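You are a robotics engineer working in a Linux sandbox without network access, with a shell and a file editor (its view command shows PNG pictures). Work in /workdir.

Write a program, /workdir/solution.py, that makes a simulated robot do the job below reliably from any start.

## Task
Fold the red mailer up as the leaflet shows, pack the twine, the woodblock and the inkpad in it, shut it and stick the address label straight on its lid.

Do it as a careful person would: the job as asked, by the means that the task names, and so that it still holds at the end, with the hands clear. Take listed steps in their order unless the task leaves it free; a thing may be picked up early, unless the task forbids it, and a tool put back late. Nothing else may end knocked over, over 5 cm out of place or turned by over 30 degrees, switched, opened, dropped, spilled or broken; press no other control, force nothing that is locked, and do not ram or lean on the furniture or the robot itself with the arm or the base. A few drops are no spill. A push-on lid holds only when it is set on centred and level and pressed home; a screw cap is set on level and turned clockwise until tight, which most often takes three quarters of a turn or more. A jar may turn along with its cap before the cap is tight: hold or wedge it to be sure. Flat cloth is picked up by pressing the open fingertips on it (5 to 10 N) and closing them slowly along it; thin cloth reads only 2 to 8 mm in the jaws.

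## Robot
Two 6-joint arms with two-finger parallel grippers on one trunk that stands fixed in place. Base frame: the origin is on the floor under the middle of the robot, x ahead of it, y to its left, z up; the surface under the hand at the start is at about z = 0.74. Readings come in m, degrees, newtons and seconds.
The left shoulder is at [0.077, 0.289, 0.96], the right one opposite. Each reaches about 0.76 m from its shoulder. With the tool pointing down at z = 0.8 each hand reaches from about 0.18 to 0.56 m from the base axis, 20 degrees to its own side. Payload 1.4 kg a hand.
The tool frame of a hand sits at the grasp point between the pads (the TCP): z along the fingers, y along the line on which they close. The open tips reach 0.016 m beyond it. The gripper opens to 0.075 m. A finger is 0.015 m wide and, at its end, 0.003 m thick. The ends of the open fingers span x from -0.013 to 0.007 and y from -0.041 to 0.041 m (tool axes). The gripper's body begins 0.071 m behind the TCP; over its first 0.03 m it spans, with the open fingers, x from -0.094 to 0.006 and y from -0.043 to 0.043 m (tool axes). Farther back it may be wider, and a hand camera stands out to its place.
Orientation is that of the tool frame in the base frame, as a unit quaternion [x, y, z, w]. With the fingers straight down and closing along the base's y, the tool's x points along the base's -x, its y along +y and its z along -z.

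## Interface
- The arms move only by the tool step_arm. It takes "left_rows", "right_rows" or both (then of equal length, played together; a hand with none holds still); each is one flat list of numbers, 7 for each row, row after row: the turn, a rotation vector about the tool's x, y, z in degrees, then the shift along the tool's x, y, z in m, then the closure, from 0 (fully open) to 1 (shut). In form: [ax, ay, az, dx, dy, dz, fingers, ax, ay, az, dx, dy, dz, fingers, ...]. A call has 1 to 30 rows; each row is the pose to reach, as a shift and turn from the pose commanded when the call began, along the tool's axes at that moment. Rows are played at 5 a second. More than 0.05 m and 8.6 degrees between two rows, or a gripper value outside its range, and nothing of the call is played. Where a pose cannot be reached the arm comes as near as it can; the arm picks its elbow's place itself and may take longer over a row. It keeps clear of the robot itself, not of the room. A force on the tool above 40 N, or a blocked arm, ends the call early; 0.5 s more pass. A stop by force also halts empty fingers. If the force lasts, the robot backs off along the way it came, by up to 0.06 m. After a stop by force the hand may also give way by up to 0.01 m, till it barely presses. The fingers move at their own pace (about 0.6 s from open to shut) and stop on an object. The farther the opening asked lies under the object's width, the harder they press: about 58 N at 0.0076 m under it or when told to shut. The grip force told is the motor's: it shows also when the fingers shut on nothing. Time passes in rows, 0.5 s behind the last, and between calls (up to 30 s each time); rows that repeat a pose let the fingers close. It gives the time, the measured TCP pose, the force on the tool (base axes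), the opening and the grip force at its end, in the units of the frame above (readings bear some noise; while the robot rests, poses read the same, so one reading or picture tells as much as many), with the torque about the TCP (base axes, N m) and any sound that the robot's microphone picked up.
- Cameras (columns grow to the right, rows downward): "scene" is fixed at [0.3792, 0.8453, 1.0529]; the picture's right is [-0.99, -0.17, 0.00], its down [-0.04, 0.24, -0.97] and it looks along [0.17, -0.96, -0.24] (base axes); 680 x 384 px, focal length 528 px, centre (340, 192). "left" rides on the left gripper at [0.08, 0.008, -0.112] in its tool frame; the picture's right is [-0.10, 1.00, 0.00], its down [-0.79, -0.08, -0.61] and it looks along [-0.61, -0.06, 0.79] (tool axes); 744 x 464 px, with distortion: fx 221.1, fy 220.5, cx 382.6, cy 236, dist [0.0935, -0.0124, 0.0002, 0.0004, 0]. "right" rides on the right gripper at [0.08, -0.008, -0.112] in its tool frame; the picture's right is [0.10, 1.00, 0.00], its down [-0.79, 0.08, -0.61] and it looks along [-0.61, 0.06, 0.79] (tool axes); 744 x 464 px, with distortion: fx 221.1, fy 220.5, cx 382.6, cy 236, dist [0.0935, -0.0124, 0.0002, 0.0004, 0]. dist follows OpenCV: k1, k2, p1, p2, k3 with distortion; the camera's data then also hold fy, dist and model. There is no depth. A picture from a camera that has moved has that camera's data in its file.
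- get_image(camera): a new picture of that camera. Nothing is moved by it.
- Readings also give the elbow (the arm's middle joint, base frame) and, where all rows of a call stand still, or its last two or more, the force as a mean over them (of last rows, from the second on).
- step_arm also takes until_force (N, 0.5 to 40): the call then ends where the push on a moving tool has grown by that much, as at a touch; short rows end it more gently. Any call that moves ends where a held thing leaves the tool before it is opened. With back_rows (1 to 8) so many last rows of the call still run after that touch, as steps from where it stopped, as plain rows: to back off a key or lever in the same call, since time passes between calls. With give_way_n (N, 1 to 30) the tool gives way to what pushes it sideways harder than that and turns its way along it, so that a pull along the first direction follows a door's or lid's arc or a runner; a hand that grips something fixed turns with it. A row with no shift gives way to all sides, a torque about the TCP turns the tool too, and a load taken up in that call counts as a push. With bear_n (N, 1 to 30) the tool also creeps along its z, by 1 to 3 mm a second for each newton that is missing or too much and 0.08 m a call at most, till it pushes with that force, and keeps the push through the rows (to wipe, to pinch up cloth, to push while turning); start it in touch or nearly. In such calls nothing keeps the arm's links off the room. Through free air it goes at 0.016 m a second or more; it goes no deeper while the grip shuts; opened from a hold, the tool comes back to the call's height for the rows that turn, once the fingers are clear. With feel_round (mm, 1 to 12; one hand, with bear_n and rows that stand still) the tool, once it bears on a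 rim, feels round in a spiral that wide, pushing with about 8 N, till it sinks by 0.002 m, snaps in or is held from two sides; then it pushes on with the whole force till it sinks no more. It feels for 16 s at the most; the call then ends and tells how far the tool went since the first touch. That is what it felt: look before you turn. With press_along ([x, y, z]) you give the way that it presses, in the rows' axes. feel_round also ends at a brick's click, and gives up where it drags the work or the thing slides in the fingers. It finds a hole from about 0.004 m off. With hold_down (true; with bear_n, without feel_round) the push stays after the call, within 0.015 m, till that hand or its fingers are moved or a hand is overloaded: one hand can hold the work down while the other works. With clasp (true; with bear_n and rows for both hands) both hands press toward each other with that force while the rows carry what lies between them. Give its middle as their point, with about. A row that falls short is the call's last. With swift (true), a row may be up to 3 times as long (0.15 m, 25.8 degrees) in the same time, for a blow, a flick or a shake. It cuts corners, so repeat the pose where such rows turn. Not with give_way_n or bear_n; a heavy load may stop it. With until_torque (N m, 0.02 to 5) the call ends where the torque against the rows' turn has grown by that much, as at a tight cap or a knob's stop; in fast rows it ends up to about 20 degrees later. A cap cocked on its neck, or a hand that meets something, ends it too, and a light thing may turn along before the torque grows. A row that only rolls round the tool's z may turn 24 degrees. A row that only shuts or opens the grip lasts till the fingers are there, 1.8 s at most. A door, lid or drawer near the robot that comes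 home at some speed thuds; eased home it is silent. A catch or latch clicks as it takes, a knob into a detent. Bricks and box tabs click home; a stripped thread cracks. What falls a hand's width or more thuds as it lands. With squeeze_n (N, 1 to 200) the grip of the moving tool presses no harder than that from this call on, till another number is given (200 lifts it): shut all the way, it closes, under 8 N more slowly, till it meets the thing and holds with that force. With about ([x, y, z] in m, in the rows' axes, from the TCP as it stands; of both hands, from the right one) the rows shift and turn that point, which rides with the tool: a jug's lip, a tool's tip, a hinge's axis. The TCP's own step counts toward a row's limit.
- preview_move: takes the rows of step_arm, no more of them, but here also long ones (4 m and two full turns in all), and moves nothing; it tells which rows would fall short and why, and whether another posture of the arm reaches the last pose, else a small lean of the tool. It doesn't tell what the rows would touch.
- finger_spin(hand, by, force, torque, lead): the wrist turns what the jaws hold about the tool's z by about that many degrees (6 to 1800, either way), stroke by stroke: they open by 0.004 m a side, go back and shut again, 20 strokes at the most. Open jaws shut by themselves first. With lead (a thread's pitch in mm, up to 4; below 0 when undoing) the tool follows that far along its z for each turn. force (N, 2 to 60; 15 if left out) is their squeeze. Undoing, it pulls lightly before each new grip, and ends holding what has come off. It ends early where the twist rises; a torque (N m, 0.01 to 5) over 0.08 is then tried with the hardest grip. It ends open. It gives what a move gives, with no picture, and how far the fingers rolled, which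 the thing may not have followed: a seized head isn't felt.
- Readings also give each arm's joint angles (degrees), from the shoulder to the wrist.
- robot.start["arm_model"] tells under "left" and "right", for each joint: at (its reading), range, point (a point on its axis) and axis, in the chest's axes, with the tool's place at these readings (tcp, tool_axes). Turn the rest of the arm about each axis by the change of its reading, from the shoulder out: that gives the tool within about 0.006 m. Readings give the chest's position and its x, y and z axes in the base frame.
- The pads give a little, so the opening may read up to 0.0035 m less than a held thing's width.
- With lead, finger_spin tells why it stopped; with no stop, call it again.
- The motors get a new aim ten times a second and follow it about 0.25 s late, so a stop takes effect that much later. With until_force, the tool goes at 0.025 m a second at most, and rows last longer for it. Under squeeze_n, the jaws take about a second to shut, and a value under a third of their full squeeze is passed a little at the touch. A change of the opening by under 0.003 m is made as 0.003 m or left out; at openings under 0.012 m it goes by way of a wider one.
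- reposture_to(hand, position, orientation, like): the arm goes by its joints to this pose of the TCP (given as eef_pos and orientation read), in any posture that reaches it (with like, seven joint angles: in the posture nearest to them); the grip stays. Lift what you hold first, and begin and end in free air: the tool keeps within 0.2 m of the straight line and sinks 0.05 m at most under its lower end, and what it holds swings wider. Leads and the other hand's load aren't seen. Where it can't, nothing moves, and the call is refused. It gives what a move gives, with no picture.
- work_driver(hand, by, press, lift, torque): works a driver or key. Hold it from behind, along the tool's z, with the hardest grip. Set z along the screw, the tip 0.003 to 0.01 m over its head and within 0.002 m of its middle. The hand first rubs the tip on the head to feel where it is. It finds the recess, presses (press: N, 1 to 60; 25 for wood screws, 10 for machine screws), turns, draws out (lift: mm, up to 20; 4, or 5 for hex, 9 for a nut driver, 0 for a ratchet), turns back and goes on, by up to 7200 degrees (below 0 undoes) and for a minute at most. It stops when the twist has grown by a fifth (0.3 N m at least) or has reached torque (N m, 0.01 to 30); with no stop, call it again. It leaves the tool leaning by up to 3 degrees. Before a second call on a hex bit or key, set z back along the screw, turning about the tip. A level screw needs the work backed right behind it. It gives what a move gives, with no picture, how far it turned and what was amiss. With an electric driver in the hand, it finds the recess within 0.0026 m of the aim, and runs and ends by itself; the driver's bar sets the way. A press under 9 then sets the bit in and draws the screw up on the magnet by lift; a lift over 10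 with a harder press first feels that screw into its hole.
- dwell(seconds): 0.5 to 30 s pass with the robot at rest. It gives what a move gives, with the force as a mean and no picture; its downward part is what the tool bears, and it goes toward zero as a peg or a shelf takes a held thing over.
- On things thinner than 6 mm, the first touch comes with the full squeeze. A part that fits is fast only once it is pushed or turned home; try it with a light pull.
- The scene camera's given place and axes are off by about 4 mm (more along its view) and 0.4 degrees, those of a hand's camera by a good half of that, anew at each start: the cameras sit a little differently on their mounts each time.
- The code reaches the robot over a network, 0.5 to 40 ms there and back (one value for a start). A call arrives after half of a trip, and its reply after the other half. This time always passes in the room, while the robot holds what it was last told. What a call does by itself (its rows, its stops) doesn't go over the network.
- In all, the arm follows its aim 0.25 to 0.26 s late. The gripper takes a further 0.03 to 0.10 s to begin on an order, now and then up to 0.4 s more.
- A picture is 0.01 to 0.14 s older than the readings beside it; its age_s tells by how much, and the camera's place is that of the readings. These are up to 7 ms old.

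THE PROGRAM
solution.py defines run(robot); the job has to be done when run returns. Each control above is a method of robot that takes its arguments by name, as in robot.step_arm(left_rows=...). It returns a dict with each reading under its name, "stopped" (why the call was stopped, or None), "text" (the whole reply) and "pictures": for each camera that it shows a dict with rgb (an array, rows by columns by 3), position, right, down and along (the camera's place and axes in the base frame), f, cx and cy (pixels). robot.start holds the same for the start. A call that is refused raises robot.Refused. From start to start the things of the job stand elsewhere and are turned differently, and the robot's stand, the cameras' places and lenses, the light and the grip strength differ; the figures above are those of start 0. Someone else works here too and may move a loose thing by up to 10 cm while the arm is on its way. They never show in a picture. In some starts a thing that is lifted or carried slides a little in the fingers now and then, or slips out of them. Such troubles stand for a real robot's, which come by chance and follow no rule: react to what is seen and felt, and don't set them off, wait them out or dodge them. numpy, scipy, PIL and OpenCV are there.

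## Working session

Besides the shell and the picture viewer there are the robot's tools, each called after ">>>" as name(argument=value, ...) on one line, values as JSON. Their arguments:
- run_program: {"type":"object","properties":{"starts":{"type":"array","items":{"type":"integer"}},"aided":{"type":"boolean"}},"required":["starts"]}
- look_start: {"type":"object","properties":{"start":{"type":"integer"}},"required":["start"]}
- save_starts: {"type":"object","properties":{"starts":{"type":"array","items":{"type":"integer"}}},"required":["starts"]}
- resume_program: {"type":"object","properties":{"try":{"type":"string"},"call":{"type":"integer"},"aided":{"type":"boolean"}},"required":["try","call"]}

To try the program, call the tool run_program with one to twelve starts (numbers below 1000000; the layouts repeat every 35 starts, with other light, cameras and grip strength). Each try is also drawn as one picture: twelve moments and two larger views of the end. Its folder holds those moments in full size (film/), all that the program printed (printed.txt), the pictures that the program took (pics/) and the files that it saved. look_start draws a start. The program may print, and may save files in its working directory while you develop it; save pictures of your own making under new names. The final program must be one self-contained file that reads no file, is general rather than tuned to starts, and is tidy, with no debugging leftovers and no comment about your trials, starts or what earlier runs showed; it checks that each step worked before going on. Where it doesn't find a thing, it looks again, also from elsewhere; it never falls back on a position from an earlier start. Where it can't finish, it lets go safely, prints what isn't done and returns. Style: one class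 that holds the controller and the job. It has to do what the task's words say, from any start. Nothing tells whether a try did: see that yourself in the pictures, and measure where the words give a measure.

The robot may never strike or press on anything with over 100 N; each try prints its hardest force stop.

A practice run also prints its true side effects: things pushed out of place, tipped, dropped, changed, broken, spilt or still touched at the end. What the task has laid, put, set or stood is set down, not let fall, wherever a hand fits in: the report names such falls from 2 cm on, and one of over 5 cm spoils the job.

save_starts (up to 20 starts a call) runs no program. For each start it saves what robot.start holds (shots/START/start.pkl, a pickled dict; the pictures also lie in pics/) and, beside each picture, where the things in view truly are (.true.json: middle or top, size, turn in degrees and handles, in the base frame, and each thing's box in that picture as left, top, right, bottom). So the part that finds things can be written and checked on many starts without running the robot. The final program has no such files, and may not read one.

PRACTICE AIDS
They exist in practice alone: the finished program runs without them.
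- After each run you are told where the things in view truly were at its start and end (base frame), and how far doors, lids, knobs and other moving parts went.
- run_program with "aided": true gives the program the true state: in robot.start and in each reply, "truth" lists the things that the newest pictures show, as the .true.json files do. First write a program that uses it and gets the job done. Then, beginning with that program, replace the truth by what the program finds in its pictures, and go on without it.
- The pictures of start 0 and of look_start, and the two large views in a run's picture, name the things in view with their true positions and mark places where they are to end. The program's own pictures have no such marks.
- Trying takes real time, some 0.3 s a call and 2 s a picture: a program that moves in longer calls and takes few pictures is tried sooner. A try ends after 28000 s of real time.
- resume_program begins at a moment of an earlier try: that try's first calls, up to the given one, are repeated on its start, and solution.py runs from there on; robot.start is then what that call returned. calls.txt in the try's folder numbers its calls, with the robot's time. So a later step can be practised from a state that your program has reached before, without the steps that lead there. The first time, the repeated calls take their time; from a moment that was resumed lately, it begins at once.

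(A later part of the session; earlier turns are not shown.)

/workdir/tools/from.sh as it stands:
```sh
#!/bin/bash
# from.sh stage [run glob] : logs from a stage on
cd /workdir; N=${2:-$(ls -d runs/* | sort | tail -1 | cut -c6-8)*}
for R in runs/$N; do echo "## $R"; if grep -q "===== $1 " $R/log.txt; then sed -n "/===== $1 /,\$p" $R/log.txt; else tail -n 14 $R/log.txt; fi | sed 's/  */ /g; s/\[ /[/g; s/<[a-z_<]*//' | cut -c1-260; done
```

```bash
cd /workdir && bash tools/from.sh 5 083_start62 | cut -c1-260 | head -100
```

```text
## runs/083_start62
[306] ===== 5 fold the right side real 496
[325] grip: front 92 back 88 lid -20 Lfe -24 Lbe -30 Rfe -24 Rbe -30 |box [419 33 6 0] |l [-49 -54 25] F[0 -0 -1] g2.2/54
[346] ear: front 90 back 78 Rbe 166 |box [443 141 -79 0] |r [54 50 24] F[2 -2 2] g0.0/41
[352] look#99 fold_ear err [-4 -1 -0] back 79/78 Rbe 95/92
[364] ear: Rfe 160 Rbe 92 |r [51 -38 31] F[2 -2 2] g0.0/41
[369] look#101 fold_ear err [-4 -1 -0] front 90/90 Rfe 90/89
[376] grip: Rfe 89 Rbe 90 |r [84 27 31] F[-0 0 1] g2.2/54
[378] upright: back 92 |r [84 19 22] F[-2 2 7] g2.2/54
[380] free: back 89 
[384] tipped: back 88 |box [441 144 -79 1] 
[387] under: |box [445 131 -80 0] |r [192 -25 30] F[0 2 -1] g0.0/40
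[391] r180: |r [66 1 56] F[4 -6 1] g57.0/0
[396] r246: back 92 Rbe 96 |r [73 -1 30] F[-2 -5 17] g29.0/0
[397] squeezed: |r [83 -1 30] F[-1 -8 21] g9.0/0
[398] stroked: |r [84 -2 24] F[-0 -12 30] g9.0/1
[401] squeezed: Rbe 98 |r [82 -1 30] F[-1 -8 20] g7.9/0
[402] stroked: |r [83 -2 23] F[-0 -12 31] g8.1/1
[405] squeezed: back 89 Rfe 71 Rbe 84 |r [84 -1 18] F[2 -2 1] g8.1/0
[406] stroked: Rfe 60 |r [84 2 8] F[-1 0 2] g8.1/0
[408] squeezed: Rfe 71 Rbe 83 |r [85 -0 19] F[0 -0 0] g8.4/0
[410] stroked: Rfe 60 |r [84 1 9] F[-0 0 2] g8.4/0
[412] squeezed: Rfe 71 |r [86 -1 19] F[2 -2 1] g8.8/0
[413] stroked: Rfe 60 |r [83 2 8] F[-0 -1 2] g8.8/0
[416] squeezed: Rfe 71 |r [86 0 19] F[1 -2 1] g7.7/0
[417] stroked: Rfe 62 |r [83 2 8] F[-1 1 2] g7.7/0
[420] squeezed: Rfe 71 |r [86 -1 19] F[-1 -0 2] g9.0/0
[421] stroked: Rfe 60 |r [84 2 8] F[-1 0 2] g9.0/0
[423] squeezed: Rfe 71 |r [86 -1 18] F[1 -2 0] g8.1/0
[424] stroked: Rfe 60 |r [84 2 8] F[1 -1 1] g8.1/0
[427] squeezed: Rfe 71 |r [85 -0 18] F[0 1 1] g8.4/0
[428] stroked: Rfe 60 |r [83 2 8] F[-0 1 1] g8.4/0
[431] squeezed: Rfe 70 |r [86 -0 18] F[-1 1 0] g8.6/0
[432] stroked: Rfe 59 |r [84 1 8] F[2 -2 2] g8.6/0
[441] holding: Rfe 71 |r [92 -18 35] F[-1 2 -0] g0.0/41
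[448] holding: Rfe 42 |r [106 -22 24] F[-1 1 1] g0.0/41
[454] holding: Rfe 1 |r [106 -43 26] F[0 0 1] g0.0/42
[455] EXC Trouble('the tabs of the right wall would not click home') ['fold_right: self.fold_side(RIGHT, ([-50, -56.5, 23], 0, 27))', 'fold_side: self.seat(hand)', 'seat: raise Trouble(f"the tabs of the {hand} wall would not click ']
[455] END real 773: front 90 back 89 Lfe -24 Lbe -30 Rfe 16 Rbe 81 
 rel twi [-201 174 9] 49 t0 woo [-253 98 9] 50 t0 ink [-292 -66 9] 170 t0 add [417 -172 75] -3 t0
```

```bash
cd /workdir && wc -l src/* && cat src/30_fold.py
```

```text
   179 src/00_head.py
   157 src/01_model.py
    31 src/02_state.py
   185 src/03_things.py
    45 src/04_table.py
    48 src/05_plan.py
   393 src/10_core.py
   103 src/20_survey.py
   160 src/25_goods.py
   139 src/27_site.py
   327 src/30_fold.py
   294 src/50_shut.py
    34 src/70_work.py
    89 src/80_dev.py
     3 src/90_main.py
  2187 total

    # ------------------------------------------------------------------ folding

    def pry(self, hand, edge, side, lean, span):
        """Bend a flat flap up far enough for a finger to get under it.

        The outer finger slides along the table against the flap's edge, the inner one then bears on the card behind
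        the crease, a span away, and the hand rolls over it. side is 1 if the card lies toward the lid from the edge."""
        rim = self.at([*edge, -1.5])
        into = side * rim[:3, 1]

        def station(finger, spot, gap, roll, push=0.0, bear=0.0):
            """The inner (1) or outer (-1) finger is at a spot."""
            tip = pose(spot, rim[:3, :3] @ rot("x", side * roll) @ rot("y", -lean)) @ pose([0, -finger * side * gap / 2, 0])
            return self.pushing(hand, tip, push * into - bear * UP, spot)

        spot = rim[:3, 3] - 0.009 * into
        self.go(hand, station(-1, spot + 0.015 * UP, span, -8), span)
        self.move(hand, station(-1, spot, span, -8, 0, 3), None, station(-1, rim[:3, 3], span, -7, 7, 3), None, speed=0.05)
        self.say('landed', hands=[hand])  # dev
        spot = np.array([*apply(self.tip(hand), [0, side * span / 2, 0])[:2], TABLE + CARD])
        self.move(hand, station(1, spot, span, -3, 8, 6), station(1, spot, span, -2, 9, 18), None, (None, span - 0.004), None)
        self.say('closed', hands=[hand])  # dev
        for roll in (7, 14, 21, 28):
            width = self.now[f"{hand}_finger_gap"] - 0.001
            spot[:2] = apply(self.tip(hand), [0, side * width / 2, 0])[:2]
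            self.move(hand, (station(1, spot, width, roll, 9, 18), width - 0.003), speed=0.04)
            self.say('roll', hands=[hand])  # dev
        self.wait(2)
        self.move(hand, (station(1, spot - 0.002 * UP, OPEN, roll), OPEN), None, station(1, spot + 0.02 * UP, OPEN, 16))
        self.say('pried', hands=[hand])  # dev

    def behind(self, wall, x, angle, radius, tilt, off=3):
        """Fingertips behind the front (-1) or back (1) wall when it stands at an angle."""
        c, s = cos_sin(angle)
        return self.at([x, wall * (56.5 + radius * c + off * s), radius * s - off * c], 0, 0, -wall * tilt)

    def recheck(self, *scan, mm=3):
        """Look again with both hands' cameras, as the mailer may have shifted."""
        self.box_moved(mm, mm / 2)
        self.look(scan=scan)

    def hold_down(self, hand, *station):
        """Bear on the card hard enough for the other hand to work on it."""
        self.go(hand, raised(self.at(*station), 0.03))
        self.recheck()
        self.press(hand, self.at(*station), 22)
        self.recheck(mm=1.5)

    def slip_under(self, hand, x, edge, tilt, height):
        """Pass the lower of the open fingers under an edge that is raised to a height. Gives that finger's offset."""
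        way, z = np.sign(edge), np.clip(height / 2, 3, 7)
        lower = pose([0, -0.014 * way, 0])
        outside, near, inside = (self.at([x, edge + far * way, z], 0, 0, -way * tilt) @ lower for far in (18, 6, -11))
        self.move(hand, (raised(outside, 0.002), 0.028), near, speed=0.05)
        self.say('near', hands=[hand])  # dev
        self.move(hand, self.ahead(hand, near), self.ahead(hand, inside), speed=0.05)
        self.say('under', hands=[hand])  # dev
        return lower

    def wall_stroke(self, wall, angles):
        """Stations for the hand that pushes the front (-1) or back (1) wall through some angles."""
        return [self.pushing(LEFT if wall > 0 else RIGHT,
                             self.behind(wall, 22, angle, 46, np.interp(angle, (80, 150), (44, 36))),
                             np.interp(angle, (50, 140, 160), (2, 9, 16)) * self.way([0, *cos_sin(90 + wall * angle)]))
                for angle in angles]

    def push_wall(self, hand, wall):
        """Push a wall that is partly up past square, while the other hand bears on the base, and stay behind it."""
        self.move(hand, (self.at([22, 104 * wall, 12], 0, 0, -44 * wall), 0), self.at([22, 84 * wall, 15], 0, 0, -44 * wall),
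                  *self.wall_stroke(wall, (85, 108, 130)), None, None, speed=0.09)
        self.say('held', hands=HANDS)  # dev
        self.move(hand, self.behind(wall, 22, 100, 47, 42), self.behind(wall, 22, 35, 55, 44), speed=0.12)
        self.lift(OTHER[hand])
        name = "back" if wall > 0 else "front"
        self.expect(name, 65, 4)
        self.recheck((name, 10, 95), *[("lid", -30, 25)] * (wall > 0), mm=5)

    def raise_front(self):
        """Pry the front wall off the table, get a finger under it and fold it up."""
        for _ in range(6):
            if self.angles()["front"] < 6.5:
                self.go(RIGHT, self.at([30, -100, 60], 0, 0, 15), OPEN)
                self.hold_down(LEFT, [20, 135, 2], 0, 0, -30)
                self.pry(RIGHT, (30, -114), 1, 12, 0.068)
                self.lift(LEFT)
            self.go(RIGHT, self.at([22, -132, 30], 0, 0, 45), 0.028)
            self.recheck(("front", 0, 40))
            if self.angles()["front"] < 6.5:
                continue
            self.hold_down(LEFT, [22, 25, 2], 0, 0, -25)
            lower = self.slip_under(RIGHT, 22, -114, 45, 57 * cos_sin(self.angles()["front"])[1])
            self.move(RIGHT, *[self.pushing(RIGHT, self.behind(-1, 22, angle, 43, 45, 2) @ lower,
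                                            self.way([0, *(2 + angle / 16) * cos_sin(90 - angle)]))
                               for angle in (22, 45, 60, 78)], None, None, speed=0.07)
            self.say('lifted', hands=[RIGHT])  # dev
            self.move(RIGHT, self.behind(-1, 22, 45, 53, 45) @ lower, self.at([22, -128, 20], 0, 0, 45) @ lower,
                      (self.at([22, -128, 14], 0, 0, 44), 0), speed=0.1)
            self.expect("front", 30, 4)
            self.recheck(("front", 0, 60))
            if self.angles()["front"] > 16:
                self.push_wall(RIGHT, -1)
                if self.angles()["front"] > 50:
                    return
            else:
                self.expect("front", 6, 2)
                self.lift(LEFT)
        raise Trouble("the front wall would not come up")

    def lift_lid(self):
        """Take the lid by its loosened tuck flap and draw it upright, and the back wall with it."""
        lower = self.slip_under(LEFT, 0, 274, 48, 51 * cos_sin(self.angles()["tuck"])[1])
        self.move(LEFT, self.behind(1, 0, 10, 201, 48) @ lower, self.behind(1, 0, 22, 199, 48) @ lower, speed=0.1)
        self.move(LEFT, (self.behind(1, 0, 23, 199, 48), 0), None, None, speed=0.04)
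        self.say('grip', hands=[LEFT])  # dev
        if self.now["left_finger_gap"] < 0.001:
            return
        radius = norm(1000 * apply(inv(self.box()), self.tip(LEFT)[:3, 3]) - [0, 56.5, 0])
        self.move(LEFT, *[self.pushing(LEFT, self.behind(1, 0, angle, radius, tilt) @ pose(R=rot("y", (45 - angle) / 3.5)),
                                       self.way([0, *4 * cos_sin(angle)]))
                          for angle, tilt in ((45, 40), (65, 28), (85, 18), (98, 10))], None, None, speed=0.1)
        self.say('up', hands=HANDS)  # dev
        self.move(LEFT, self.tip(LEFT), (None, 0.04), None, self.behind(1, 0, 70, radius, 30),
                  self.behind(1, 0, 45, radius + 40, 40), speed=0.12)
        for crease, angle in (("back", 44), ("lid", 3), ("tuck", 0)):
            self.expect(crease, angle, 4)
        self.recheck(("back", 5, 65), ("lid", -5, 30))

    def raise_back(self):
        for _ in range(6):
            if self.angles()["back"] < 8:
                self.go(LEFT, self.at([0, 245, 60]), OPEN)
            self.hold_down(RIGHT, [10, -14, 2], 0, 0, 16)
            if self.angles()["back"] < 8:
                if self.angles()["tuck"] < 12:
                    self.pry(LEFT, (-35, 275), -1, 0, 0.063)
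                self.go(LEFT, self.at([0, 286, 36], 0, 0, -48), 0.028)
                self.recheck(("tuck", 0, 30))
                if self.angles()["tuck"] > 6:
                    self.lift_lid()
            if self.angles()["back"] < 8:
                self.lift(RIGHT)
                continue
            self.move(LEFT, (self.behind(1, 22, np.clip(self.angles()["back"] - 20, 3, 25), 225, 45), 0))
            self.push_wall(LEFT, 1)
            if self.angles()["back"] > 50:
                return
        raise Trouble("the back wall would not come up")

    def square_walls(self):
        """Push both walls toward each other, far past square, so that they spring back to square."""
        walls = {"back": (LEFT, 1), "front": (RIGHT, -1)}
        most = dict.fromkeys(walls, 162)
        for _ in range(4):
            self.go(RIGHT, self.behind(-1, 22, 40, 60, 44))
            self.recheck()
            self.play({hand: [self.behind(wall, 22, self.angles()[name] - 12, 46, 44)] for name, (hand, wall) in walls.items()})
            self.play({hand: self.wall_stroke(wall, (85, 105, 125, 140, most[name])) for name, (hand, wall) in walls.items()},
                      speed=0.05)
            self.wait(4)
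            self.say('held', hands=HANDS)  # dev
            self.play({hand: [self.behind(wall, 22, *station) for station in ((135, 47, 36), (105, 50, 40), (50, 80, 44))]
                       for hand, wall in walls.values()}, speed=0.1)
            for name in walls:
                self.expect(name, 88, 4)
                for side in HANDS:
                    self.expect(f"{side} {name} ear", -15, 8)
            self.expect("lid", -15, 5)
            self.recheck(("back", 40, 105), ("front", 40, 105), ("lid", -35, 25), mm=5)
            if min(self.angles()[name] for name in walls) > 83.5:
                return
            for name in walls:
                most[name] += np.clip(87 - self.angles()[name], -5, 7)
        if min(self.angles()[name] for name in walls) < 80:
            raise Trouble("the walls would not stay up")

    def grip_card(self, hand, where, gap, back):
        """Close the fingers on a panel. where: gives the fingertips' pose from the present estimate."""
        for _ in range(3):
            self.go(hand, where() @ pose([0, 0, -back]), gap)
            self.recheck()
            self.move(hand, where() @ pose([0, 0, -0.8 * back]), where(), speed=0.1)
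            self.fingers(hand, 0)
            self.say('grip', hands=[hand])  # dev
            if self.now[f"{hand}_finger_gap"] > 0.001:
                return
            self.let_go(hand, gap, back)
        raise Trouble(f"the {hand} hand could not get hold of the mailer")

    def grip_front(self, hand):
        def where():
            c, s = cos_sin(self.angles()["front"])
            return self.at([-50, -56.5 - 35 * c, 25 * s], 0, 27, -2)

        self.grip_card(hand, where, 0.034, 0.052)

    def grip_side(self, hand):
        self.grip_card(hand, lambda: self.at([85, 0, 22], 90, 30), 0.03, 0.06)

    def shift(self, hand, site, held):
        """Slide the mailer to a site by a panel that a hand holds at a given pose."""
        if not self.lies_at(self.sites[site]):
            first, last = self.box(), placed(self.sites[site], TABLE + CARD / 2)
            self.move(hand, *[blend(first, last, t) @ inv(first) @ held for t in np.linspace(0, 1, 9)], None, speed=0.1)
            self.box_moved(6, 4, self.sites[site])

    def stand_by(self, hand):
        """Put a hand where its camera sees its side of the mailer."""
        self.go(hand, self.at([150, -20, 110], 135, 25, 15))

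    def fold_ear(self, hand, wall):
        """Sweep an ear in, far past square so that it springs back to square."""
        name, way = f"{hand} {wall} ear", 1 if wall == "back" else -1
        for further in (0, 3, 6, 6):
            stations = [self.pushing(hand, self.at([x, y + way * further * (angle > 150), z], *turn),
                                     self.way([*-cos_sin(way * (90 - angle)), 0]) * (1 + angle / 80))
                        for angle, (x, y, z), *turn in EAR_STROKES[wall]]
            self.go(hand, stations[0])
            self.move(hand, *stations, speed=0.07)
            self.wait(2)
            self.say('ear', hands=[hand])  # dev
            self.move(hand, *stations[-2:1:-1], stations[2] @ pose([0, 0, -0.04]), speed=0.12)
            self.expect(name, 90, 8)
            self.stand_by(hand)
            self.recheck((name, -40, 120), (wall, 60, 100), mm=4)
            if self.angles()[name] > 84:
                return
        if self.angles()[name] < 70:
            raise Trouble(f"the {name} would not stay in")

    def straighten_back(self, hand):
        """Draw the back wall, which gives way while its ear is folded, upright again by that ear."""
        def on_ear(angle, ear):
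            wall = panel_frames(self.box(), {"back": angle})["back"] @ pose([0, 0.0565, 0], rot("x", -90))
            return self.at([*[85, 0] + 36 * cos_sin(-ear), 24], 90, 36, 0, wall)

        self.grip_card(hand, lambda: on_ear(self.angles()["back"], self.angles()[f"{hand} back ear"]), 0.036, 0.05)
        self.move(hand, on_ear(88, 92), self.pushing(hand, on_ear(94, 92), -3 * UP), None, speed=0.04)
        self.say('upright', hands=[hand])  # dev
        self.move(hand, (None, 0.03), None, self.tip(hand) @ pose([0, 0, -0.06]), speed=0.12)
        self.expect("back", 87, 2)
        self.say('free')  # dev

    def roll_side(self, hand):
        """Raise a side wall and roll it over the ears."""
        holder = OTHER[hand]

        def station(x, z, gap, tilt, y=0.0, lean=30.0):
            """The tip of the finger that is nearer the middle of the box is at x, z."""
            return self.at([x, y, z], 90, lean, tilt) @ pose([0, -self.mirror * gap / 2000, 0]), gap / 1000

        def behind(centre, radius, angle):
            return np.add(centre, radius * cos_sin(angle) + 3 * cos_sin(angle - 90))

        self.go(hand, *station(228, 14, 0, 45, -25, 10))
        level, edge = self.aim(holder), self.at([-88, 0, 0])[:3, 3]
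        self.move(holder, pose(edge, rot(self.way([0, 1, 0]), -8 * self.mirror)) @ pose(-edge) @ self.tip(holder), None)
        self.say('tipped')  # dev
        self.move(hand, station(222, 8, 0, 45, -25, 10), station(198, 8, 0, 45, -25, 10),
                  station(*behind((88, 0), 108, 18), 0, 45, -25, 10), speed=0.1)
        self.move(holder, level, None)
        self.say('under', hands=[hand])  # dev
        self.move(hand, *[station(*behind((88, 0), 106, angle), gap, tilt, y, lean) for angle, gap, tilt, y, lean in
                          ((35, 0, 45, -25, 15), (55, 10, 45, -20, 25), (75, 30, 40, -10, 30), (90, 45, 35, 0, 30))], speed=0.1)
        self.move(hand, *[station(*behind((88, 58), 49, angle), gap, tilt) for angle, gap, tilt in
                          ((112, 50, 30), (135, 54, 25), (158, 56, 20), (180, 56, 14))], speed=0.08)
        self.say('r180', hands=[hand])  # dev
        for angle, tilt in ((195, 7), (210, 1), (228, -1), (246, -1)):
            x, z = behind((81.5, 58), 43, angle)
            self.move(hand, station(x, z, 90 - x, tilt), speed=0.05)
        self.say('r246', hands=[hand])  # dev
        for part in ("outer", "top", "inner", "front ear", "back ear"):
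            self.expect(f"{hand} {part}", 90, 1)

    def seat(self, hand):
        """Stroke a rolled wall's tabs into their slots, with a grip light enough to slide, and press it home."""
        tabs = 4 if self.seated else 2
        for attempt in range(10):
            self.move(hand, (self.at([85, 0, 18], 90, 30), 0.0082), None, None, speed=0.04)
            self.say('squeezed', hands=[hand])  # dev
            if self.now[f"{hand}_grip_force"] < 26 or attempt % 4 == 3:
                self.move(hand, self.at([85, 0, 6], 90, 30), None, speed=0.04)
                self.say('stroked', hands=[hand])  # dev
            self.move(hand, (None, 0.014), None, self.at([85, 0, 22], 90, 30), speed=0.06)
            if self.clicks >= tabs:
                break
        self.let_go(hand, 0.018, 0.055)
        for y, force in ((0, 25), (12, 31), (-12, 31)):
            tips = [self.at([81.5, y, 61], heading, lean) for heading in (150, 135, 45) for lean in (5, 15, 25)]
            self.press(hand, tips[np.argmax(self.ease(hand, tips, 0, PANELS).clip(None, 0.02))], force)
            self.wait(0.5)
            self.say('holding', hands=[hand])  # dev
            self.lift(hand)
            if self.clicks >= tabs:
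                self.seated = True
                return
        raise Trouble(f"the tabs of the {hand} wall would not click home")

    def fold_side(self, hand, hold):
        """Fold the ears of one side and roll its wall over them. hold: the other hand's station, mirrored likewise."""
        holder, self.mirror = OTHER[hand], -SIDE[hand]
        self.park(hand)
        self.shift(holder, hand, raised(self.at(*hold), 0.002))
        self.move(holder, self.pushing(holder, self.at(*hold), -9 * UP), None)
        self.stand_by(hand)
        self.recheck(mm=6)
        for wall in ("back", "front"):
            self.fold_ear(hand, wall)
        if not self.seated:
            self.straighten_back(hand)
        self.roll_side(hand)
        self.seat(hand)

    def fold_right(self):
        self.park(RIGHT)
        self.grip_front(LEFT)
        self.fold_side(RIGHT, ([-50, -56.5, 23], 0, 27))

    def fold_left(self):
        self.grip_side(RIGHT)
        self.let_go(LEFT, 0.03)
        self.fold_side(LEFT, ([-85, 0, 22], 90, 30))
        self.mirror = 1
        self.park(LEFT)
        self.shift(RIGHT, "lid", self.at([85, 0, 24], 90, 30))
        self.let_go(RIGHT, 0.025, 0.07)
        self.look(*HANDS, "scene")
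```

```bash
cd /workdir && for r in runs/08[0-3]_start*; do echo "$r: $(grep -h -A1 'tipped' $r/log.txt | cut -c1-110 | tr '\n' ' ')"; done; ls runs/083_start62 runs/083_start62/film; grep -n "" runs/083_start62/calls.txt | sed -n '1,3p'
```

```text
runs/080_start21: [368] tipped: Louter 7 |box [431 48 -80 8]  [370] under: Louter 1 Router 14 Rtop 8 Rinner 7 |box [432 51 -80 0]  |r [193 -25 30] F[0 1 -1] g0.0/43 
runs/081_start21: [369] tipped: Louter 7 |box [431 48 -80 8]  [371] under: Louter 1 Router 13 Rtop 8 Rinner 7 |box [432 51 -80 0]  |r [193 -25 29] F[1 2 -1] g0.0/43 -- [480] tipped:  |box [442 -45 -100 8]  [482] under: Louter 14 Ltop 8 Linner 7 |box [443 -45 -100 1]  |l [-192 -25 30] F[-2 3 -2] g0.0/42 
runs/082_start37: [374] tipped: back 88 Louter 7 |box [442 135 -74 7]  [376] under: Louter 1 Router 13 Rtop 8 Rinner 7 |box [443 134 -74 0]  |r [194 -25 28] F[1 1 -1] g0.0/38 -- [459] tipped:  |box [443 -40 -100 8]  [461] under: Louter 13 Ltop 7 Linner 7 |box [444 -40 -100 1]  |l [-193 -25 29] F[-1 3 -1] g0.0/37 
runs/082_start38: [381] tipped: Louter 7 |box [439 51 -79 8]  [384] under: Louter 1 Router 14 Rtop 8 Rinner 8 |box [440 51 -79 0]  |r [191 -24 29] F[0 1 -1] g0.0/43 -- [469] tipped:  |box [441 -37 -100 8]  [472] under: Louter 12 Ltop 8 Linner 7 |box [441 -37 -100 1]  |l [-194 -26 29] F[-1 2 -2] g0.0/43 
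runs/082_start39: [349] tipped: Louter 7 |box [437 48 -79 7]  [352] under: Louter 1 Router 13 Rtop 8 Rinner 8 |box [438 48 -79 0]  |r [192 -25 29] F[1 2 -2] g0.0/40 -- [430] tipped:  |box [428 -37 -95 7]  [433] under: Louter 13 Ltop 8 Linner 7 |box [428 -37 -95 1]  |l [-192 -25 28] F[-1 2 -2] g0.0/40 
runs/082_start41: [377] tipped: Louter 7 |box [451 60 -75 7]  [380] under: Louter 1 Router 13 Rtop 8 Rinner 8 |box [451 59 -75 0]  |r [193 -26 29] F[1 -2 -1] g0.0/38 -- [461] tipped:  |box [450 -39 -100 8]  [464] under: Lfe 93 Louter 13 Ltop 8 Linner 7 |box [450 -38 -101 1]  |l [-193 -24 29] F[-1 3 -1] g0.0/38 
runs/082_start42: [333] tipped: Louter 8 |box [438 -4 -79 8]  [336] under: Louter 1 Router 14 Rtop 8 Rinner 8 |box [438 -5 -79 0]  |r [193 -25 29] F[2 2 -1] g0.0/38 -- [416] tipped:  |box [440 -46 -100 8]  [419] under: Louter 12 Ltop 8 Linner 7 |box [441 -45 -100 1]  |l [-193 -25 28] F[-1 1 -2] g0.0/38 
runs/082_start45: [402] tipped: back 88 Louter 7 |box [442 115 -80 7]  [405] under: Louter 1 Router 14 Rtop 8 Rinner 7 |box [442 114 -80 0]  |r [193 -26 29] F[0 0 -2] g0.0/42 -- [485] tipped:  |box [440 -45 -100 8]  [488] under: Louter 13 Ltop 8 Linner 8 |box [441 -44 -100 1]  |l [-192 -26 29] F[-2 2 -2] g0.0/42 
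runs/082_start46: [394] tipped: Louter 7 |box [436 47 -79 7]  [397] under: Louter 1 Router 13 Rtop 8 Rinner 7 |box [436 47 -79 0]  |r [193 -25 28] F[2 2 -2] g0.0/40 -- [478] tipped:  |box [447 -40 -100 8]  [481] under: Louter 13 Ltop 8 Linner 7 |box [447 -39 -100 1]  |l [-192 -25 29] F[2 -3 0] g0.0/40 
runs/082_start53: [352] tipped: back 82 Louter 7 |box [435 16 -80 7]  [355] under: Louter 1 Router 13 Rtop 8 Rinner 7 |box [435 15 -80 0]  |r [194 -26 28] F[1 1 -2] g0.0/43 -- [436] tipped:  |box [442 -44 -101 8]  [439] under: Louter 13 Ltop 8 Linner 7 |box [442 -43 -101 1]  |l [-193 -24 29] F[-2 1 -1] g0.0/42 
runs/082_start55: [416] tipped: back 83 Louter 7 |box [441 2 -79 7]  [418] under: Louter 1 Router 14 Rtop 8 Rinner 7 |box [441 1 -79 0]  |r [193 -25 28] F[2 2 -2] g0.0/40 -- [497] tipped:  |box [439 -39 -100 7]  [499] under: Louter 12 Ltop 8 Linner 7 |box [439 -39 -100 1]  |l [-192 -26 28] F[-2 3 -3] g0.0/40 
runs/082_start60: [371] tipped: back 82 Louter 7 |box [439 93 -84 7]  [374] under: Louter 1 Router 13 Rtop 8 Rinner 8 |box [440 93 -84 0]  |r [193 -26 30] F[1 0 -1] g0.0/44 -- [482] tipped:  |box [439 -40 -100 7]  [485] under: Louter 13 Ltop 8 Linner 7 |box [439 -39 -100 1]  |l [-193 -26 29] F[-2 -0 -2] g0.0/44 
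runs/083_start54: [325] tipped: Louter 7 |box [442 121 -80 7]  [328] under: Louter 1 Router 14 Rtop 8 Rinner 7 |box [443 120 -80 0]  |r [194 -26 29] F[1 3 -2] g0.0/40 -- [412] tipped:  |box [443 -39 -100 8]  [414] under: Louter 13 Ltop 8 Linner 7 |box [444 -38 -100 1]  |l [-193 -26 30] F[1 -2 0] g0.0/39 
runs/083_start62: [384] tipped: back 88 |box [441 144 -79 1]  [387] under:  |box [445 131 -80 0]  |r [192 -25 30] F[0 2 -1] g0.0/40 
runs/083_start63: [368] tipped: back 82 Louter 7 |box [441 49 -79 7]  [371] under: Louter 1 Router 14 Rtop 8 Rinner 8 |box [442 48 -79 0]  |r [193 -25 29] F[1 2 -2] g0.0/40 -- [458] tipped:  |box [440 -37 -100 8]  [461] under: Louter 13 Ltop 7 Linner 7 |box [440 -36 -100 1]  |l [-191 -26 28] F[-1 2 -1] g0.0/40 
runs/083_start64: [360] tipped: Louter 7 |box [449 124 -79 7]  [363] under: Louter 1 Router 13 Rtop 8 Rinner 8 |box [449 123 -79 0]  |r [193 -26 28] F[3 2 -1] g0.0/45 -- [447] tipped: Rtop 84 Rinner 97 |box [437 -40 -100 7]  [450] under: Louter 12 Ltop 7 Linner 7 |box [436 -41 -100 1]  |l [-193 -24 29] F[-1 1 -2] g0.0/45 
runs/083_start65: [363] tipped: back 82 Louter 7 |box [429 13 -84 7]  [365] under: Louter 1 Router 13 Rtop 8 Rinner 8 |box [429 13 -84 0]  |r [192 -25 29] F[2 1 -2] g0.0/37 -- [442] tipped:  |box [438 -39 -100 8]  [445] under: Louter 12 Ltop 8 Linner 7 |box [438 -39 -100 1]  |l [-192 -25 28] F[-2 2 -2] g0.0/36 
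runs/083_start66: [390] tipped: Louter 8 |box [436 133 -79 8]  [392] under: Louter 1 Router 13 Rtop 8 Rinner 7 |box [437 132 -79 0]  |r [193 -26 29] F[1 2 -2] g0.0/43 -- [471] tipped:  |box [436 -44 -99 7]  [474] under: Louter 14 Ltop 8 Linner 7 |box [437 -43 -99 1]  |l [-193 -25 29] F[-3 5 -3] g0.0/41 
runs/083_start67: [355] tipped: back 82 Louter 7 |box [439 -1 -79 7]  [357] under: Louter 1 Router 13 Rtop 8 Rinner 7 |box [439 -1 -79 0]  |r [193 -24 29] F[2 1 -1] g0.0/36 -- [434] tipped: front 90 |box [440 -40 -100 8]  [437] under: Louter 13 Ltop 8 Linner 7 |box [440 -39 -100 1]  |l [-192 -26 29] F[-1 2 -1] g0.0/37 
runs/083_start69: [364] tipped: Louter 7 |box [445 1 -80 8]  [366] under: Louter 1 Router 14 Rtop 8 Rinner 8 |box [445 1 -80 0]  |r [192 -26 28] F[1 2 -3] g0.0/38 -- [447] tipped:  |box [448 -41 -100 8]  [450] under: Louter 13 Ltop 8 Linner 7 |box [448 -40 -100 1]  |l [-194 -27 30] F[-1 -1 1] g0.0/38 
runs/083_start74: [342] tipped: back 82 Louter 7 |box [453 31 -80 8]  [345] under: Louter 1 Router 12 Rtop 8 Rinner 8 |box [453 31 -80 0]  |r [194 -24 28] F[2 2 -0] g0.0/39 -- [431] tipped:  |box [430 -54 -95 8]  [434] under: Louter 13 Ltop 8 Linner 7 |box [430 -53 -95 1]  |l [-193 -25 28] F[-0 1 -2] g0.0/39 
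runs/083_start77: [314] tipped: back 82 Louter 7 |box [436 -7 -80 7]  [316] under: Louter 1 Router 13 Rtop 8 Rinner 7 |box [437 -8 -80 0]  |r [194 -25 29] F[1 2 -2] g0.0/38 -- [394] tipped:  |box [439 -47 -100 7]  [396] under: Louter 13 Ltop 8 Linner 7 |box [439 -47 -100 0]  |l [-192 -25 27] F[-2 4 -2] g0.0/38 
runs/083_start62:
calls.txt
ck_01.pkl
ck_02.pkl
ck_03.pkl
ck_04.pkl
ck_05.pkl
end_left.jpg
end_right.jpg
end_scene.jpg
film
film.png
log.txt
looks.pkl
map.jpg
pics
printed.txt
solution.py

runs/083_start62/film:
00_0s.png
01_35s.png
02_63s.png
03_103s.png
04_121s.png
05_150s.png
06_162s.png
07_201s.png
08_252s.png
09_358s.png
10_420s.png
11_455s.png
1:1 3.1 s step_arm
2:2 8.1 s step_arm
3:3 8.1 s get_image
```

```bash
cd /workdir && cat src/10_core.py
```

```text
class Job:
    def __init__(self, robot):
        self.robot = robot
        self.now = robot.start
        self.cmd = {hand: self.read(hand) for hand in HANDS}
        self.gap = dict.fromkeys(HANDS, OPEN)
        self.mirror = 1
        self.things, self.sites = {}, {}
        self.seated, self.clicks = False, 0
        self.map = dict.fromkeys(("edge", "low", "tall"), np.ones(MAP.shape[:2]))
        self.balance = {}
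        self.x = np.r_[ARM_USUAL, ARM_USUAL, np.zeros(12 + len(CREASES))]
        self.cov = np.diag(np.r_[ARM_SPREAD, ARM_SPREAD, [0.4] * 3, [4, 4, 8], [0.1] * (6 + len(CREASES))] ** 2)

    # ------------------------------------------------------------------ moving

    def take(self, reply):
        """Keep a reply's readings, and count the clicks of tabs that go home."""
        self.now = reply
        self.clicks += reply["text"].count("click")

    def read(self, hand):
        return pose(self.now[f"{hand}_eef_pos"], Rotation.from_quat(self.now[f"{hand}_orientation"]).as_matrix())

    def real(self, hand, reading):
        """The fingertips' real pose for a tool pose as the motors have it."""
        return true_tool(hand, self.x[PART[hand]], arm_angles(hand, reading)[0]) @ pose(TIP)

    def as_read(self, hand, tip):
        """The tool pose that the motors must have for the fingertips to be at a real pose."""
        reading = tip @ pose(-TIP)
        for _ in range(3):
            q = arm_angles(hand, reading)[0]
            reading = tip @ pose(-TIP) @ inv(true_tool(hand, self.x[PART[hand]], q)) @ arm_chain(hand, q)[2]
        return reading

    def tip(self, hand):
        return self.real(hand, self.read(hand))

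    def aim(self, hand):
        return self.real(hand, self.cmd[hand])

    def pushing(self, hand, tip, force, point=None):
        """Where to aim the fingertips so that the soft joints leave them at a pose, pushing with a force."""
        q = arm_angles(hand, self.as_read(hand, tip))[0]
        points, axes, _ = arm_chain(hand, q)
        torques = (axes * np.cross((tip[:3, 3] if point is None else point) - points, force)).sum(1)
        return self.real(hand, arm_chain(hand, q + torques / STIFFNESS)[2])

    def ahead(self, hand, tip):
        """Where to aim the fingertips so that they get to a pose if they trail their aim as they do now."""
        lag = self.aim(hand)[:3, 3] - self.tip(hand)[:3, 3]
        return pose(lag * min(1.0, 0.022 / (norm(lag) + 1e-9))) @ tip

    def margin(self, hand, tip):
        return arm_angles(hand, self.as_read(hand, tip))[1]

    def legs(self, hand, stations, speed):
        """For stations (fingertip poses, or pairs of pose and gap), the motor pose, the gap and the rows needed."""
        legs, last, gap = [], self.cmd[hand], self.gap[hand]
        for station in stations:
            tip, gap = station if isinstance(station, tuple) else (station, gap)
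            goal = last if tip is None else within_reach(hand, self.as_read(hand, tip))
            step, last = inv(last) @ goal, goal
            legs.append((goal, gap, int(max(norm(step[:3, 3]) * 5 / speed, norm(turn_of(step)) / 8.3)) + 1))
        return legs

    def rows_to(self, hand, legs):
        rows = [(self.cmd[hand], self.gap[hand])]
        for goal, new_gap, count in legs:
            last, gap = rows[-1]
            rows += [(blend(last, goal, t), gap + t * (new_gap - gap)) for t in np.arange(1, count + 1) / count]
        return rows[1:]

    def play(self, paths, speed=0.24, carrying=False, in_step=False):
        """Move hands through their stations together. Returns whether all of it was played."""
        legs = {hand: self.legs(hand, stations, speed) for hand, stations in paths.items()}
        if in_step:
            legs = {hand: [(*own[:2], max(own[2], other[2])) for own, other in zip(legs[hand], legs[OTHER[hand]])]
                    for hand in HANDS}
        rows = {hand: self.rows_to(hand, own) for hand, own in legs.items()}
        length = max(map(len, rows.values()))
        rows = {hand: own + own[-1:] * (length - len(own)) for hand, own in rows.items()}
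        for first in range(0, length, 30):
            flat, begin = {}, dict(self.cmd)
            for hand, own in rows.items():
                steps = [(inv(begin[hand]) @ T, gap) for T, gap in own[first:first + 30]]
                flat[f"{hand}_rows"] = [float(v) for D, gap in steps
                                        for v in (*turn_of(D), *D[:3, 3], np.clip(1 - gap / OPEN, 0, 1))]
                self.cmd[hand], self.gap[hand] = own[first:first + 30][-1]
            self.take(self.robot.step_arm(**flat))
            if self.now["stopped"] or "out of reach" in self.now["text"]:
                row = re.search(r"in row (\d+).*left the tool", self.now["text"])
                self.reset_aims()
                if carrying or not row:
                    return False
                # Card that gives way between the fingers ends a call too; both hands then take up their aims again.
                rest = {hand: rows[hand][min(first + int(row[1]), length) - 1:] if hand in rows
                        else [(begin[hand], self.gap[hand])] for hand in HANDS}
                return self.play({hand: [(self.real(hand, T), gap) for T, gap in rest[hand]] for hand in HANDS})
        return True

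    def reset_aims(self):
        """After a stop, aim each arm at where it has come to rest, so that its aim is known again."""
        for hand in HANDS:
            self.cmd[hand] = self.read(hand)
            point, turn, like = (list(self.now[f"{hand}_{key}"]) for key in ("eef_pos", "orientation", "joint angles"))
            with suppress(self.robot.Refused):
                self.take(self.robot.reposture_to(hand=hand, position=point, orientation=turn, like=like))

    def move(self, hand, *stations, **options):
        return self.play({hand: stations}, **options)

    def fingers(self, hand, gap, **options):
        self.move(hand, (None, gap), None, **options)

    def wait(self, seconds):
        self.take(self.robot.dwell(seconds=seconds))

    def settle(self, hand, tip):
        """Make up for what the joints fall short of a pose in free air."""
        for _ in range(3):
            miss = inv(self.tip(hand)) @ tip
            near = norm(miss[:3, 3]) < 0.0025 and norm(turn_of(miss)) < 1.5
            if near or not self.move(hand, self.aim(hand) @ blend(np.eye(4), miss, 0.8)):
                break

    def room_gaps(self, balls):
        """For each fixed obstacle, its distance from each ball."""
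        gaps = {"trunk": block_gap(balls, *TRUNK),
                "tall": map_value(self.map["tall"], balls) - balls[..., 3] + 0.3 * (balls[..., 2] - TABLE)}
        if "label" in self.things:
            gaps["feeder"] = block_gap(balls, *feeder_block(self.things["label"]))
        return gaps

    def gaps(self, hand, balls):
        """For each obstacle, its distance from each of an arm's balls."""
        other = OTHER[hand]
        gaps = self.room_gaps(balls)
        gaps.update({name: block_gap(balls, placed(self.things[name]), [*THINGS[name][3][0][0].max(0), 0.018])
                     for name in GOODS if name in self.things})
        gaps.update({name: panel_gap(balls, name, T) for name, T in panel_frames(self.box(), self.angles()).items()})
        gaps["arm"] = ball_gap(balls, arm_balls(other, self.tip(other), self.gap[other]))
        gaps["table"] = balls[..., 2] - balls[..., 3] - TABLE
        return gaps

    def clearance(self, hand, tips, gap, but=(), load=(-0.03, 0.0)):
        """For each pose, the arm's least distance from an obstacle. load: how far ahead a held ball is, its radius."""
        balls = np.array([[*arm_balls(hand, tip, gap), [*apply(tip, [0, 0, load[0]]), load[1]]] for tip in tips])
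        return np.min([gaps for name, gaps in self.gaps(hand, balls).items() if name not in but], axis=0).min(1)

    def ease(self, hand, tips, gap, but=()):
        """How much room each of some poses leaves, to obstacles and (2 mm for a degree) to the joints' limits."""
        return np.minimum(self.clearance(hand, tips, gap, but), [0.002 * self.margin(hand, tip) for tip in tips])

    def route(self, hand, goal, gap, berth=0.025, **options):
        """Fingertip poses along a short way to a goal that keeps clear of all that is known."""
        def tips_at(postures):
            return np.array([true_tool(hand, self.x[PART[hand]], q) @ pose(TIP) for q in postures])

        def trace(*knots):
            tips = tips_at(a + t * (b - a) for a, b in zip(knots, knots[1:])
                           for t in np.linspace(0, 1, int(np.abs((b - a) * JOINT_LEVER).sum() / 2) + 2)[1:])
            needed = np.min([np.minimum(c + 6 * berth * norm(tips[:, :3, 3] - T[:3, 3], axis=1), berth)
                             for c, T in zip(at_ends, ends)], axis=0)
            return tips if (self.clearance(hand, tips, gap, **options) > needed - 0.003).all() else None

        first, last = (arm_angles(hand, within_reach(hand, self.as_read(hand, T)))[0] for T in (self.aim(hand), goal))
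        ends = tips_at((first, last))
        at_ends = self.clearance(hand, ends, gap, **options)
        rng, ways = np.random.default_rng(0), [[first, last]]
        for spread in np.linspace(0.03, 1, 700):
            shares = np.sort(rng.uniform(-0.2, 1.2, rng.integers(1, 3))).clip(0, 1)
            vias = [first + t * (last - first) + spread * rng.normal([0, -20, 0, 0, 0, 0], 25) for t in shares]
            ways.append([first, *np.clip(vias, Q_LOW + [9, 9, 30, 9, 9, 9], Q_HIGH - 9), last])
        for knots in sorted(ways, key=lambda way: norm(np.diff(way, axis=0) * JOINT_LEVER, axis=1).sum()):
            vias = tips_at(knots[1:-1])
            if not len(vias) or self.clearance(hand, vias, gap, **options).min() > min(*at_ends, berth):
                tips = trace(*knots)
                if tips is not None:
                    return [*tips[1:-1:2], goal]
        raise Trouble(f"there is no free way for the {hand} hand")

    def go(self, hand, goal, gap=0.0):
        """Travel through free air; if held up, give everything a wider berth."""
        for berth in (0.025, 0.055, 0.035, 0.01):
            with suppress(Trouble):
                if self.move(hand, *[(tip, gap) for tip in self.route(hand, goal, max(gap, self.gap[hand]), berth)]):
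                    return
            self.note('go failed', berth)  # dev
        raise Trouble(f"there is no free way for the {hand} hand")

    def park(self, *hands):
        """Take hands out of the way, to where their cameras overlook the table."""
        for hand in hands:
            self.go(hand, pose([0.29, 0.34 * SIDE[hand], 0.94], hand_axes(-55 * SIDE[hand], 15)))

    def let_go(self, hand, gap, back=0.05):
        """Stop pushing, open the fingers and draw them straight back."""
        self.move(hand, (self.tip(hand), gap), None, self.tip(hand) @ pose([0, 0, -back]), speed=0.12)

    def lift(self, *hands, height=0.025):
        self.play({hand: [raised(self.tip(hand), height)] for hand in hands})

    def press(self, hand, tip, force=18.0):
        """Set the shut fingertips on the card and bear down on it."""
        self.go(hand, raised(tip, 0.012))
        self.settle(hand, raised(tip, 0.012))
        self.move(hand, raised(tip, -0.002), None, self.pushing(hand, tip, -force * UP), speed=0.05)

    # ------------------------------------------------------------------ seeing

    def view(self, camera, picture=None):
        picture = picture or self.robot.get_image(camera=camera)["pictures"][camera]
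        if camera not in self.balance:
            view = make_view(picture, 1)
            rgb = sample(view["rgb"], project(view, ground_grid((0.48, -0.05), 0.25, 0.01, TABLE)))
            ratio = WOOD / np.median(np.r_[rgb[is_wood(rgb) & (rgb[..., 0] < 250)], [WOOD]], axis=0)
            self.balance[camera] = ratio / ratio[0]
        view = make_view(picture, self.balance[camera])
        view.update(camera=camera, given=view["pose"], slack=np.full(6, 0.01), robot=robot_mask(view["rgb"]))
        if camera in HANDS:
            view["q"] = arm_angles(camera, self.read(camera))[0]
            view["lag"] = arm_angles(camera, self.cmd[camera])[0] - view["q"]
            view["slack"] = SLACK + 0.1 * np.abs(view["lag"])
        view["pose"] = self.camera_pose(view, self.x)
        view["straight"] = straighten(view)
        return view

    @staticmethod
    def camera_pose(view, x):
        e = x[PART[view["camera"]]]
        if view["camera"] == "scene":
            return view["given"] @ pose(e[3:] / 1000, turned(e[:3]))
        mount = camera_mount(view["camera"]) @ pose(e[9:12] / 1000, turned(e[6:9]))
        return true_tool(view["camera"], e, view["q"] - FLEX * view["lag"]) @ mount

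    def box(self, x=None):
        """The mailer's frame: the middle of its base, halfway through the card."""
        e = (self.x if x is None else x)[PART["box"]]
        return pose(e[3:] / 1000, turned([e[0], e[1], 0]) @ rot("z", e[2]))

    def angles(self, x=None):
        return dict(zip(CREASES, (self.x if x is None else x)[56:]))

    def forget(self, index, spread, value=None):
        self.cov[index, :] = self.cov[:, index] = 0
        self.cov[index, index] = spread ** 2
        if value is not None:
            self.x[index] = value

    def expect(self, crease, angle, spread):
        self.forget(CREASE_AT[crease], spread, angle)

    def box_moved(self, mm, degrees, place=None):
        """Widen the doubt about where the mailer lies, around a new place (x, y, yaw) if one is given."""
        if place is not None:
            self.x[PART["box"]] = 0, 0, place[2], 1000 * place[0], 1000 * place[1], 1000 * (TABLE + CARD / 2)
        for index, spread in zip(range(50, 56), (0.05, 0.05, degrees, mm, mm, 0.1)):
            self.forget(index, spread)

    def find_edges(self, view, frames, reach):
        """Match the model's outline with the picture. Gives samples, their room points, found pixels, normals."""
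        eye = view["pose"][:3, 3]
        T = np.array([frames[name] for name in EDGE_PANEL])
        middle = np.einsum("nij,nj->ni", T[:, :3, :3], EDGE_POINT) + T[:, :3, 3]
        out, face = np.einsum("nij,nj->ni", T[:, :3, :3], EDGE_NORMAL), T[:, :3, 2]
        along = np.cross(face, out)
        aside = unit(np.cross(along, middle - eye))
        aside *= np.sign((aside * out).sum(1))[:, None]
        facing = np.sign(((eye - middle) * face).sum(1))
        points = middle + face * CARD / 2 * np.where(EDGE_CUT, facing, np.sign((aside * face).sum(1)))[:, None]
        pixel = norm(points - eye, axis=1) / view["focal"][0]
        hits, depths = first_hit(frames, eye, points + aside * pixel[:, None] * np.array([-1.5, 1.5, 3.5])[:, None, None])
        cut_shows = EDGE_CUT & (-facing * (aside * face).sum(1) * CARD > pixel) & (depths[1] > 0.97)
        inner_faces = np.array([apply(inv(frame), eye)[2] > 0 for frame in frames.values()] + [False])
        deeper = (facing < 0) & inner_faces[hits[2]]
        clear = (hits[0] == EDGE_INDEX) & ((hits[1:] < 0).all(0) | cut_shows | deeper | EDGE_CUT & (hits == 0).all(0))
        at = project(view, points)
        tangent = unit(project(view, points + 0.001 * along) - at)
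        normal = np.c_[tangent[:, 1], -tangent[:, 0]]
        normal *= np.sign(((project(view, points + 0.001 * aside) - at) * normal).sum(1))[:, None]
        steps = np.arange(-reach - 2, reach + 2.01, 0.5)
        across = at[:, None] + steps[:, None] * normal[:, None]
        strip = sample(view["rgb"], across)
        level = strip[..., 0] - np.where(deeper, 2.4, 1.25)[:, None] * strip[..., 1]
        ends = is_card(strip)[:, :-8] & (level[:, 7:-1] < 0.62 * level[:, :-8]) & (strip[:, 8:, 0] > 0)
        before, fall, after = (level[:, k:k - 8] - level[:, k + 2:k - 6] for k in (2, 3, 4))
        peaks = ends & (fall > 5) & (fall >= before) & (fall > after) & (sample(view["robot"], across)[:, 8:] == 0)
        best = np.arange(len(at)), (peaks * fall / (1 + (steps[4:-4] / reach) ** 2)).argmax(1)
        good = clear & peaks[best]
        shift = steps[best[1] + 4] + 0.25 * (after - before)[best] / np.maximum((2 * fall - before - after)[best], 1e-6)
        return np.flatnonzero(good), points[good], (at + shift[:, None] * normal)[good], normal[good]

    def edge_equations(self, view, x, reach):
        """Misses of the model's outline in a picture (pixels), and how they change with the estimate."""
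        view["pose"] = camera = self.camera_pose(view, x)
        frames = panel_frames(self.box(x), self.angles(x))
        found, points, pixels, normals = self.find_edges(view, frames, reach)
        at = project(view, points)
        slope = np.stack([((project(view, points + 1e-4 * d) - at) * normals).sum(1) / 1e-4 for d in np.eye(3)], 1)
        J = np.zeros((len(found), len(x)))
        part = PART[view["camera"]]
        for k in range(part.start, part.stop):
            nudged = self.camera_pose(view, x + 0.01 * (np.arange(len(x)) == k))
            J[:, k] = ((apply(camera @ inv(nudged), points) - points) * slope).sum(1) / 0.01
        J[:, 50:53] = np.radians(np.cross(points - frames["base"][:3, 3], slope))
        J[:, 53:56] = slope / 1000
        for name in CREASES:
            _, hinge, axis, _ = PANELS[name]
            carried = np.isin(EDGE_PANEL[found], [n for n in CREASES if name in lineage(n)])
            swing = np.cross(frames[name][:3, :3] @ axis, points - apply(frames[name], hinge))
            J[:, CREASE_AT[name]] = carried * np.radians((swing * slope).sum(1))
        trust = np.where(EDGE_CUT[found], 1.0, 0.5)
        return np.nan_to_num(((pixels - at) * normals).sum(1) * trust), np.nan_to_num(J * trust[:, None])

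    def fit(self, views, reach=12):
        """Update the estimate with pictures of the mailer. Returns how many edge points agree with it.

        Each picture has six more unknowns of its own, for how the arm's joints give at that moment."""
        size, parts = len(self.x), [PART[view["camera"]].start + np.arange(6) for view in views]
        prior = np.linalg.inv(block_diag(self.cov, *(np.diag(view["slack"] ** 2) for view in views)))
        known = np.r_[self.x, np.zeros(6 * len(views))]
        mixes = np.array([np.eye(size, len(known))] * len(views))
        for i, part in enumerate(parts):
            mixes[i, part, size + 6 * i + np.arange(6)] = 1
        x = known.copy()
        for span in [r for r in (32, 32, 20, 12, 12, 7, 4, 3, 3) if r <= reach]:
            equations = [self.edge_equations(view, mix @ x, span) for view, mix in zip(views, mixes)]
            misses = np.concatenate([miss for miss, _ in equations])
            J = np.concatenate([slopes @ mix for (_, slopes), mix in zip(equations, mixes)])
            weights = 1 / (max(0.6, span / 5) ** 2 + misses ** 2) / 4
            information = prior + J.T @ (weights[:, None] * J)
            x += np.linalg.solve(information, J.T @ (weights * misses) + prior @ (known - x))
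        self.x, self.cov = x[:size], np.linalg.inv(information)[:size, :size]
        self.fitted = x[size:], misses  # dev
        for view, mix in zip(views, mixes):
            view["pose"] = self.camera_pose(view, mix @ x)
        return int((np.abs(misses) < 1).sum())

    def likeness(self, views, x):
        frames = panel_frames(self.box(x), self.angles(x))
        return sum(overlap(view, frames) for view in views)

    def climb(self, views, x, ranges, rounds):
        """Search some entries of an estimate (index: lowest and highest value) for the silhouette that fits best."""
        rng, index = np.random.default_rng(0), list(ranges)
        low, high = np.reshape(list(ranges.values()), (-1, 2)).T
        best = self.likeness(views, x)
        for size in np.geomspace(0.5, 0.015, rounds * len(index)):
            trial = x.copy()
            step = size * (high - low) * rng.normal(size=len(index)) * rng.random(len(index)) ** 2
            trial[index] = np.clip(x[index] + step, low, high)
            score = self.likeness(views, trial)
            if score > best + 3:
                x, best = trial, score
        return x, best

    def look(self, *cameras, scan=()):
        """Take pictures and update the estimate: first by the silhouette, which finds a mailer that was moved and
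        the creases to scan (name, lowest and highest angle), then by the edges."""
        views = [self.view(camera) for camera in cameras or HANDS]
        steady = [view for view in views if view["slack"].max() < 0.45] or views
        creases = {CREASE_AT[crease]: limits for crease, *limits in scan}
        x, best = self.climb(steady, self.x, creases, 60)
        shifts = {index: (x[index] - far, x[index] + far) for index, far in ((52, 35), (53, 110), (54, 110))}
        moved, score = self.climb(steady, x, {**creases, **shifts}, 150)
        self.gain = score - best  # dev
        if 10 < np.abs(moved - x)[52:55] @ [3, 1, 1] < (score - best - 100) / 12:
            x = moved
            self.box_moved(4, 2, place_of(self.box(x)))
        for crease in set(CREASES) - set(self.flat_panels()):
            self.cov[CREASE_AT[crease], CREASE_AT[crease]] += 1 if abs(self.angles()[crease]) < 5 else 9
        for crease, _, _ in scan:
            self.expect(crease, x[CREASE_AT[crease]], 4)
        self.fit(views)
        return views

    def at(self, point, heading=0.0, lean=0.0, tilt=0.0, frame=None):
        """A fingertip pose from mailer coordinates in mm, mirrored left to right if the work is."""
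        if self.mirror < 0:
            heading, tilt = 180 - heading, -tilt
        frame = self.box() if frame is None else frame
        return frame @ pose(np.multiply(point, [self.mirror, 1, 1]) / 1000, hand_axes(heading, lean, tilt))

    def lid(self, angle=None):
        """The lid's frame, now or at an angle: the middle of its crease, z along the lid, y out of its outer face."""
        angles = self.angles() if angle is None else {"back": 90, "lid": angle}
        return panel_frames(self.box(), angles)["lid"] @ pose([0, 0.114, 0], rot("x", -90))

    def way(self, vector):
        """A direction or force from mailer axes, mirrored likewise."""
        return self.box()[:3, :3] @ np.multiply(vector, [self.mirror, 1, 1])
```

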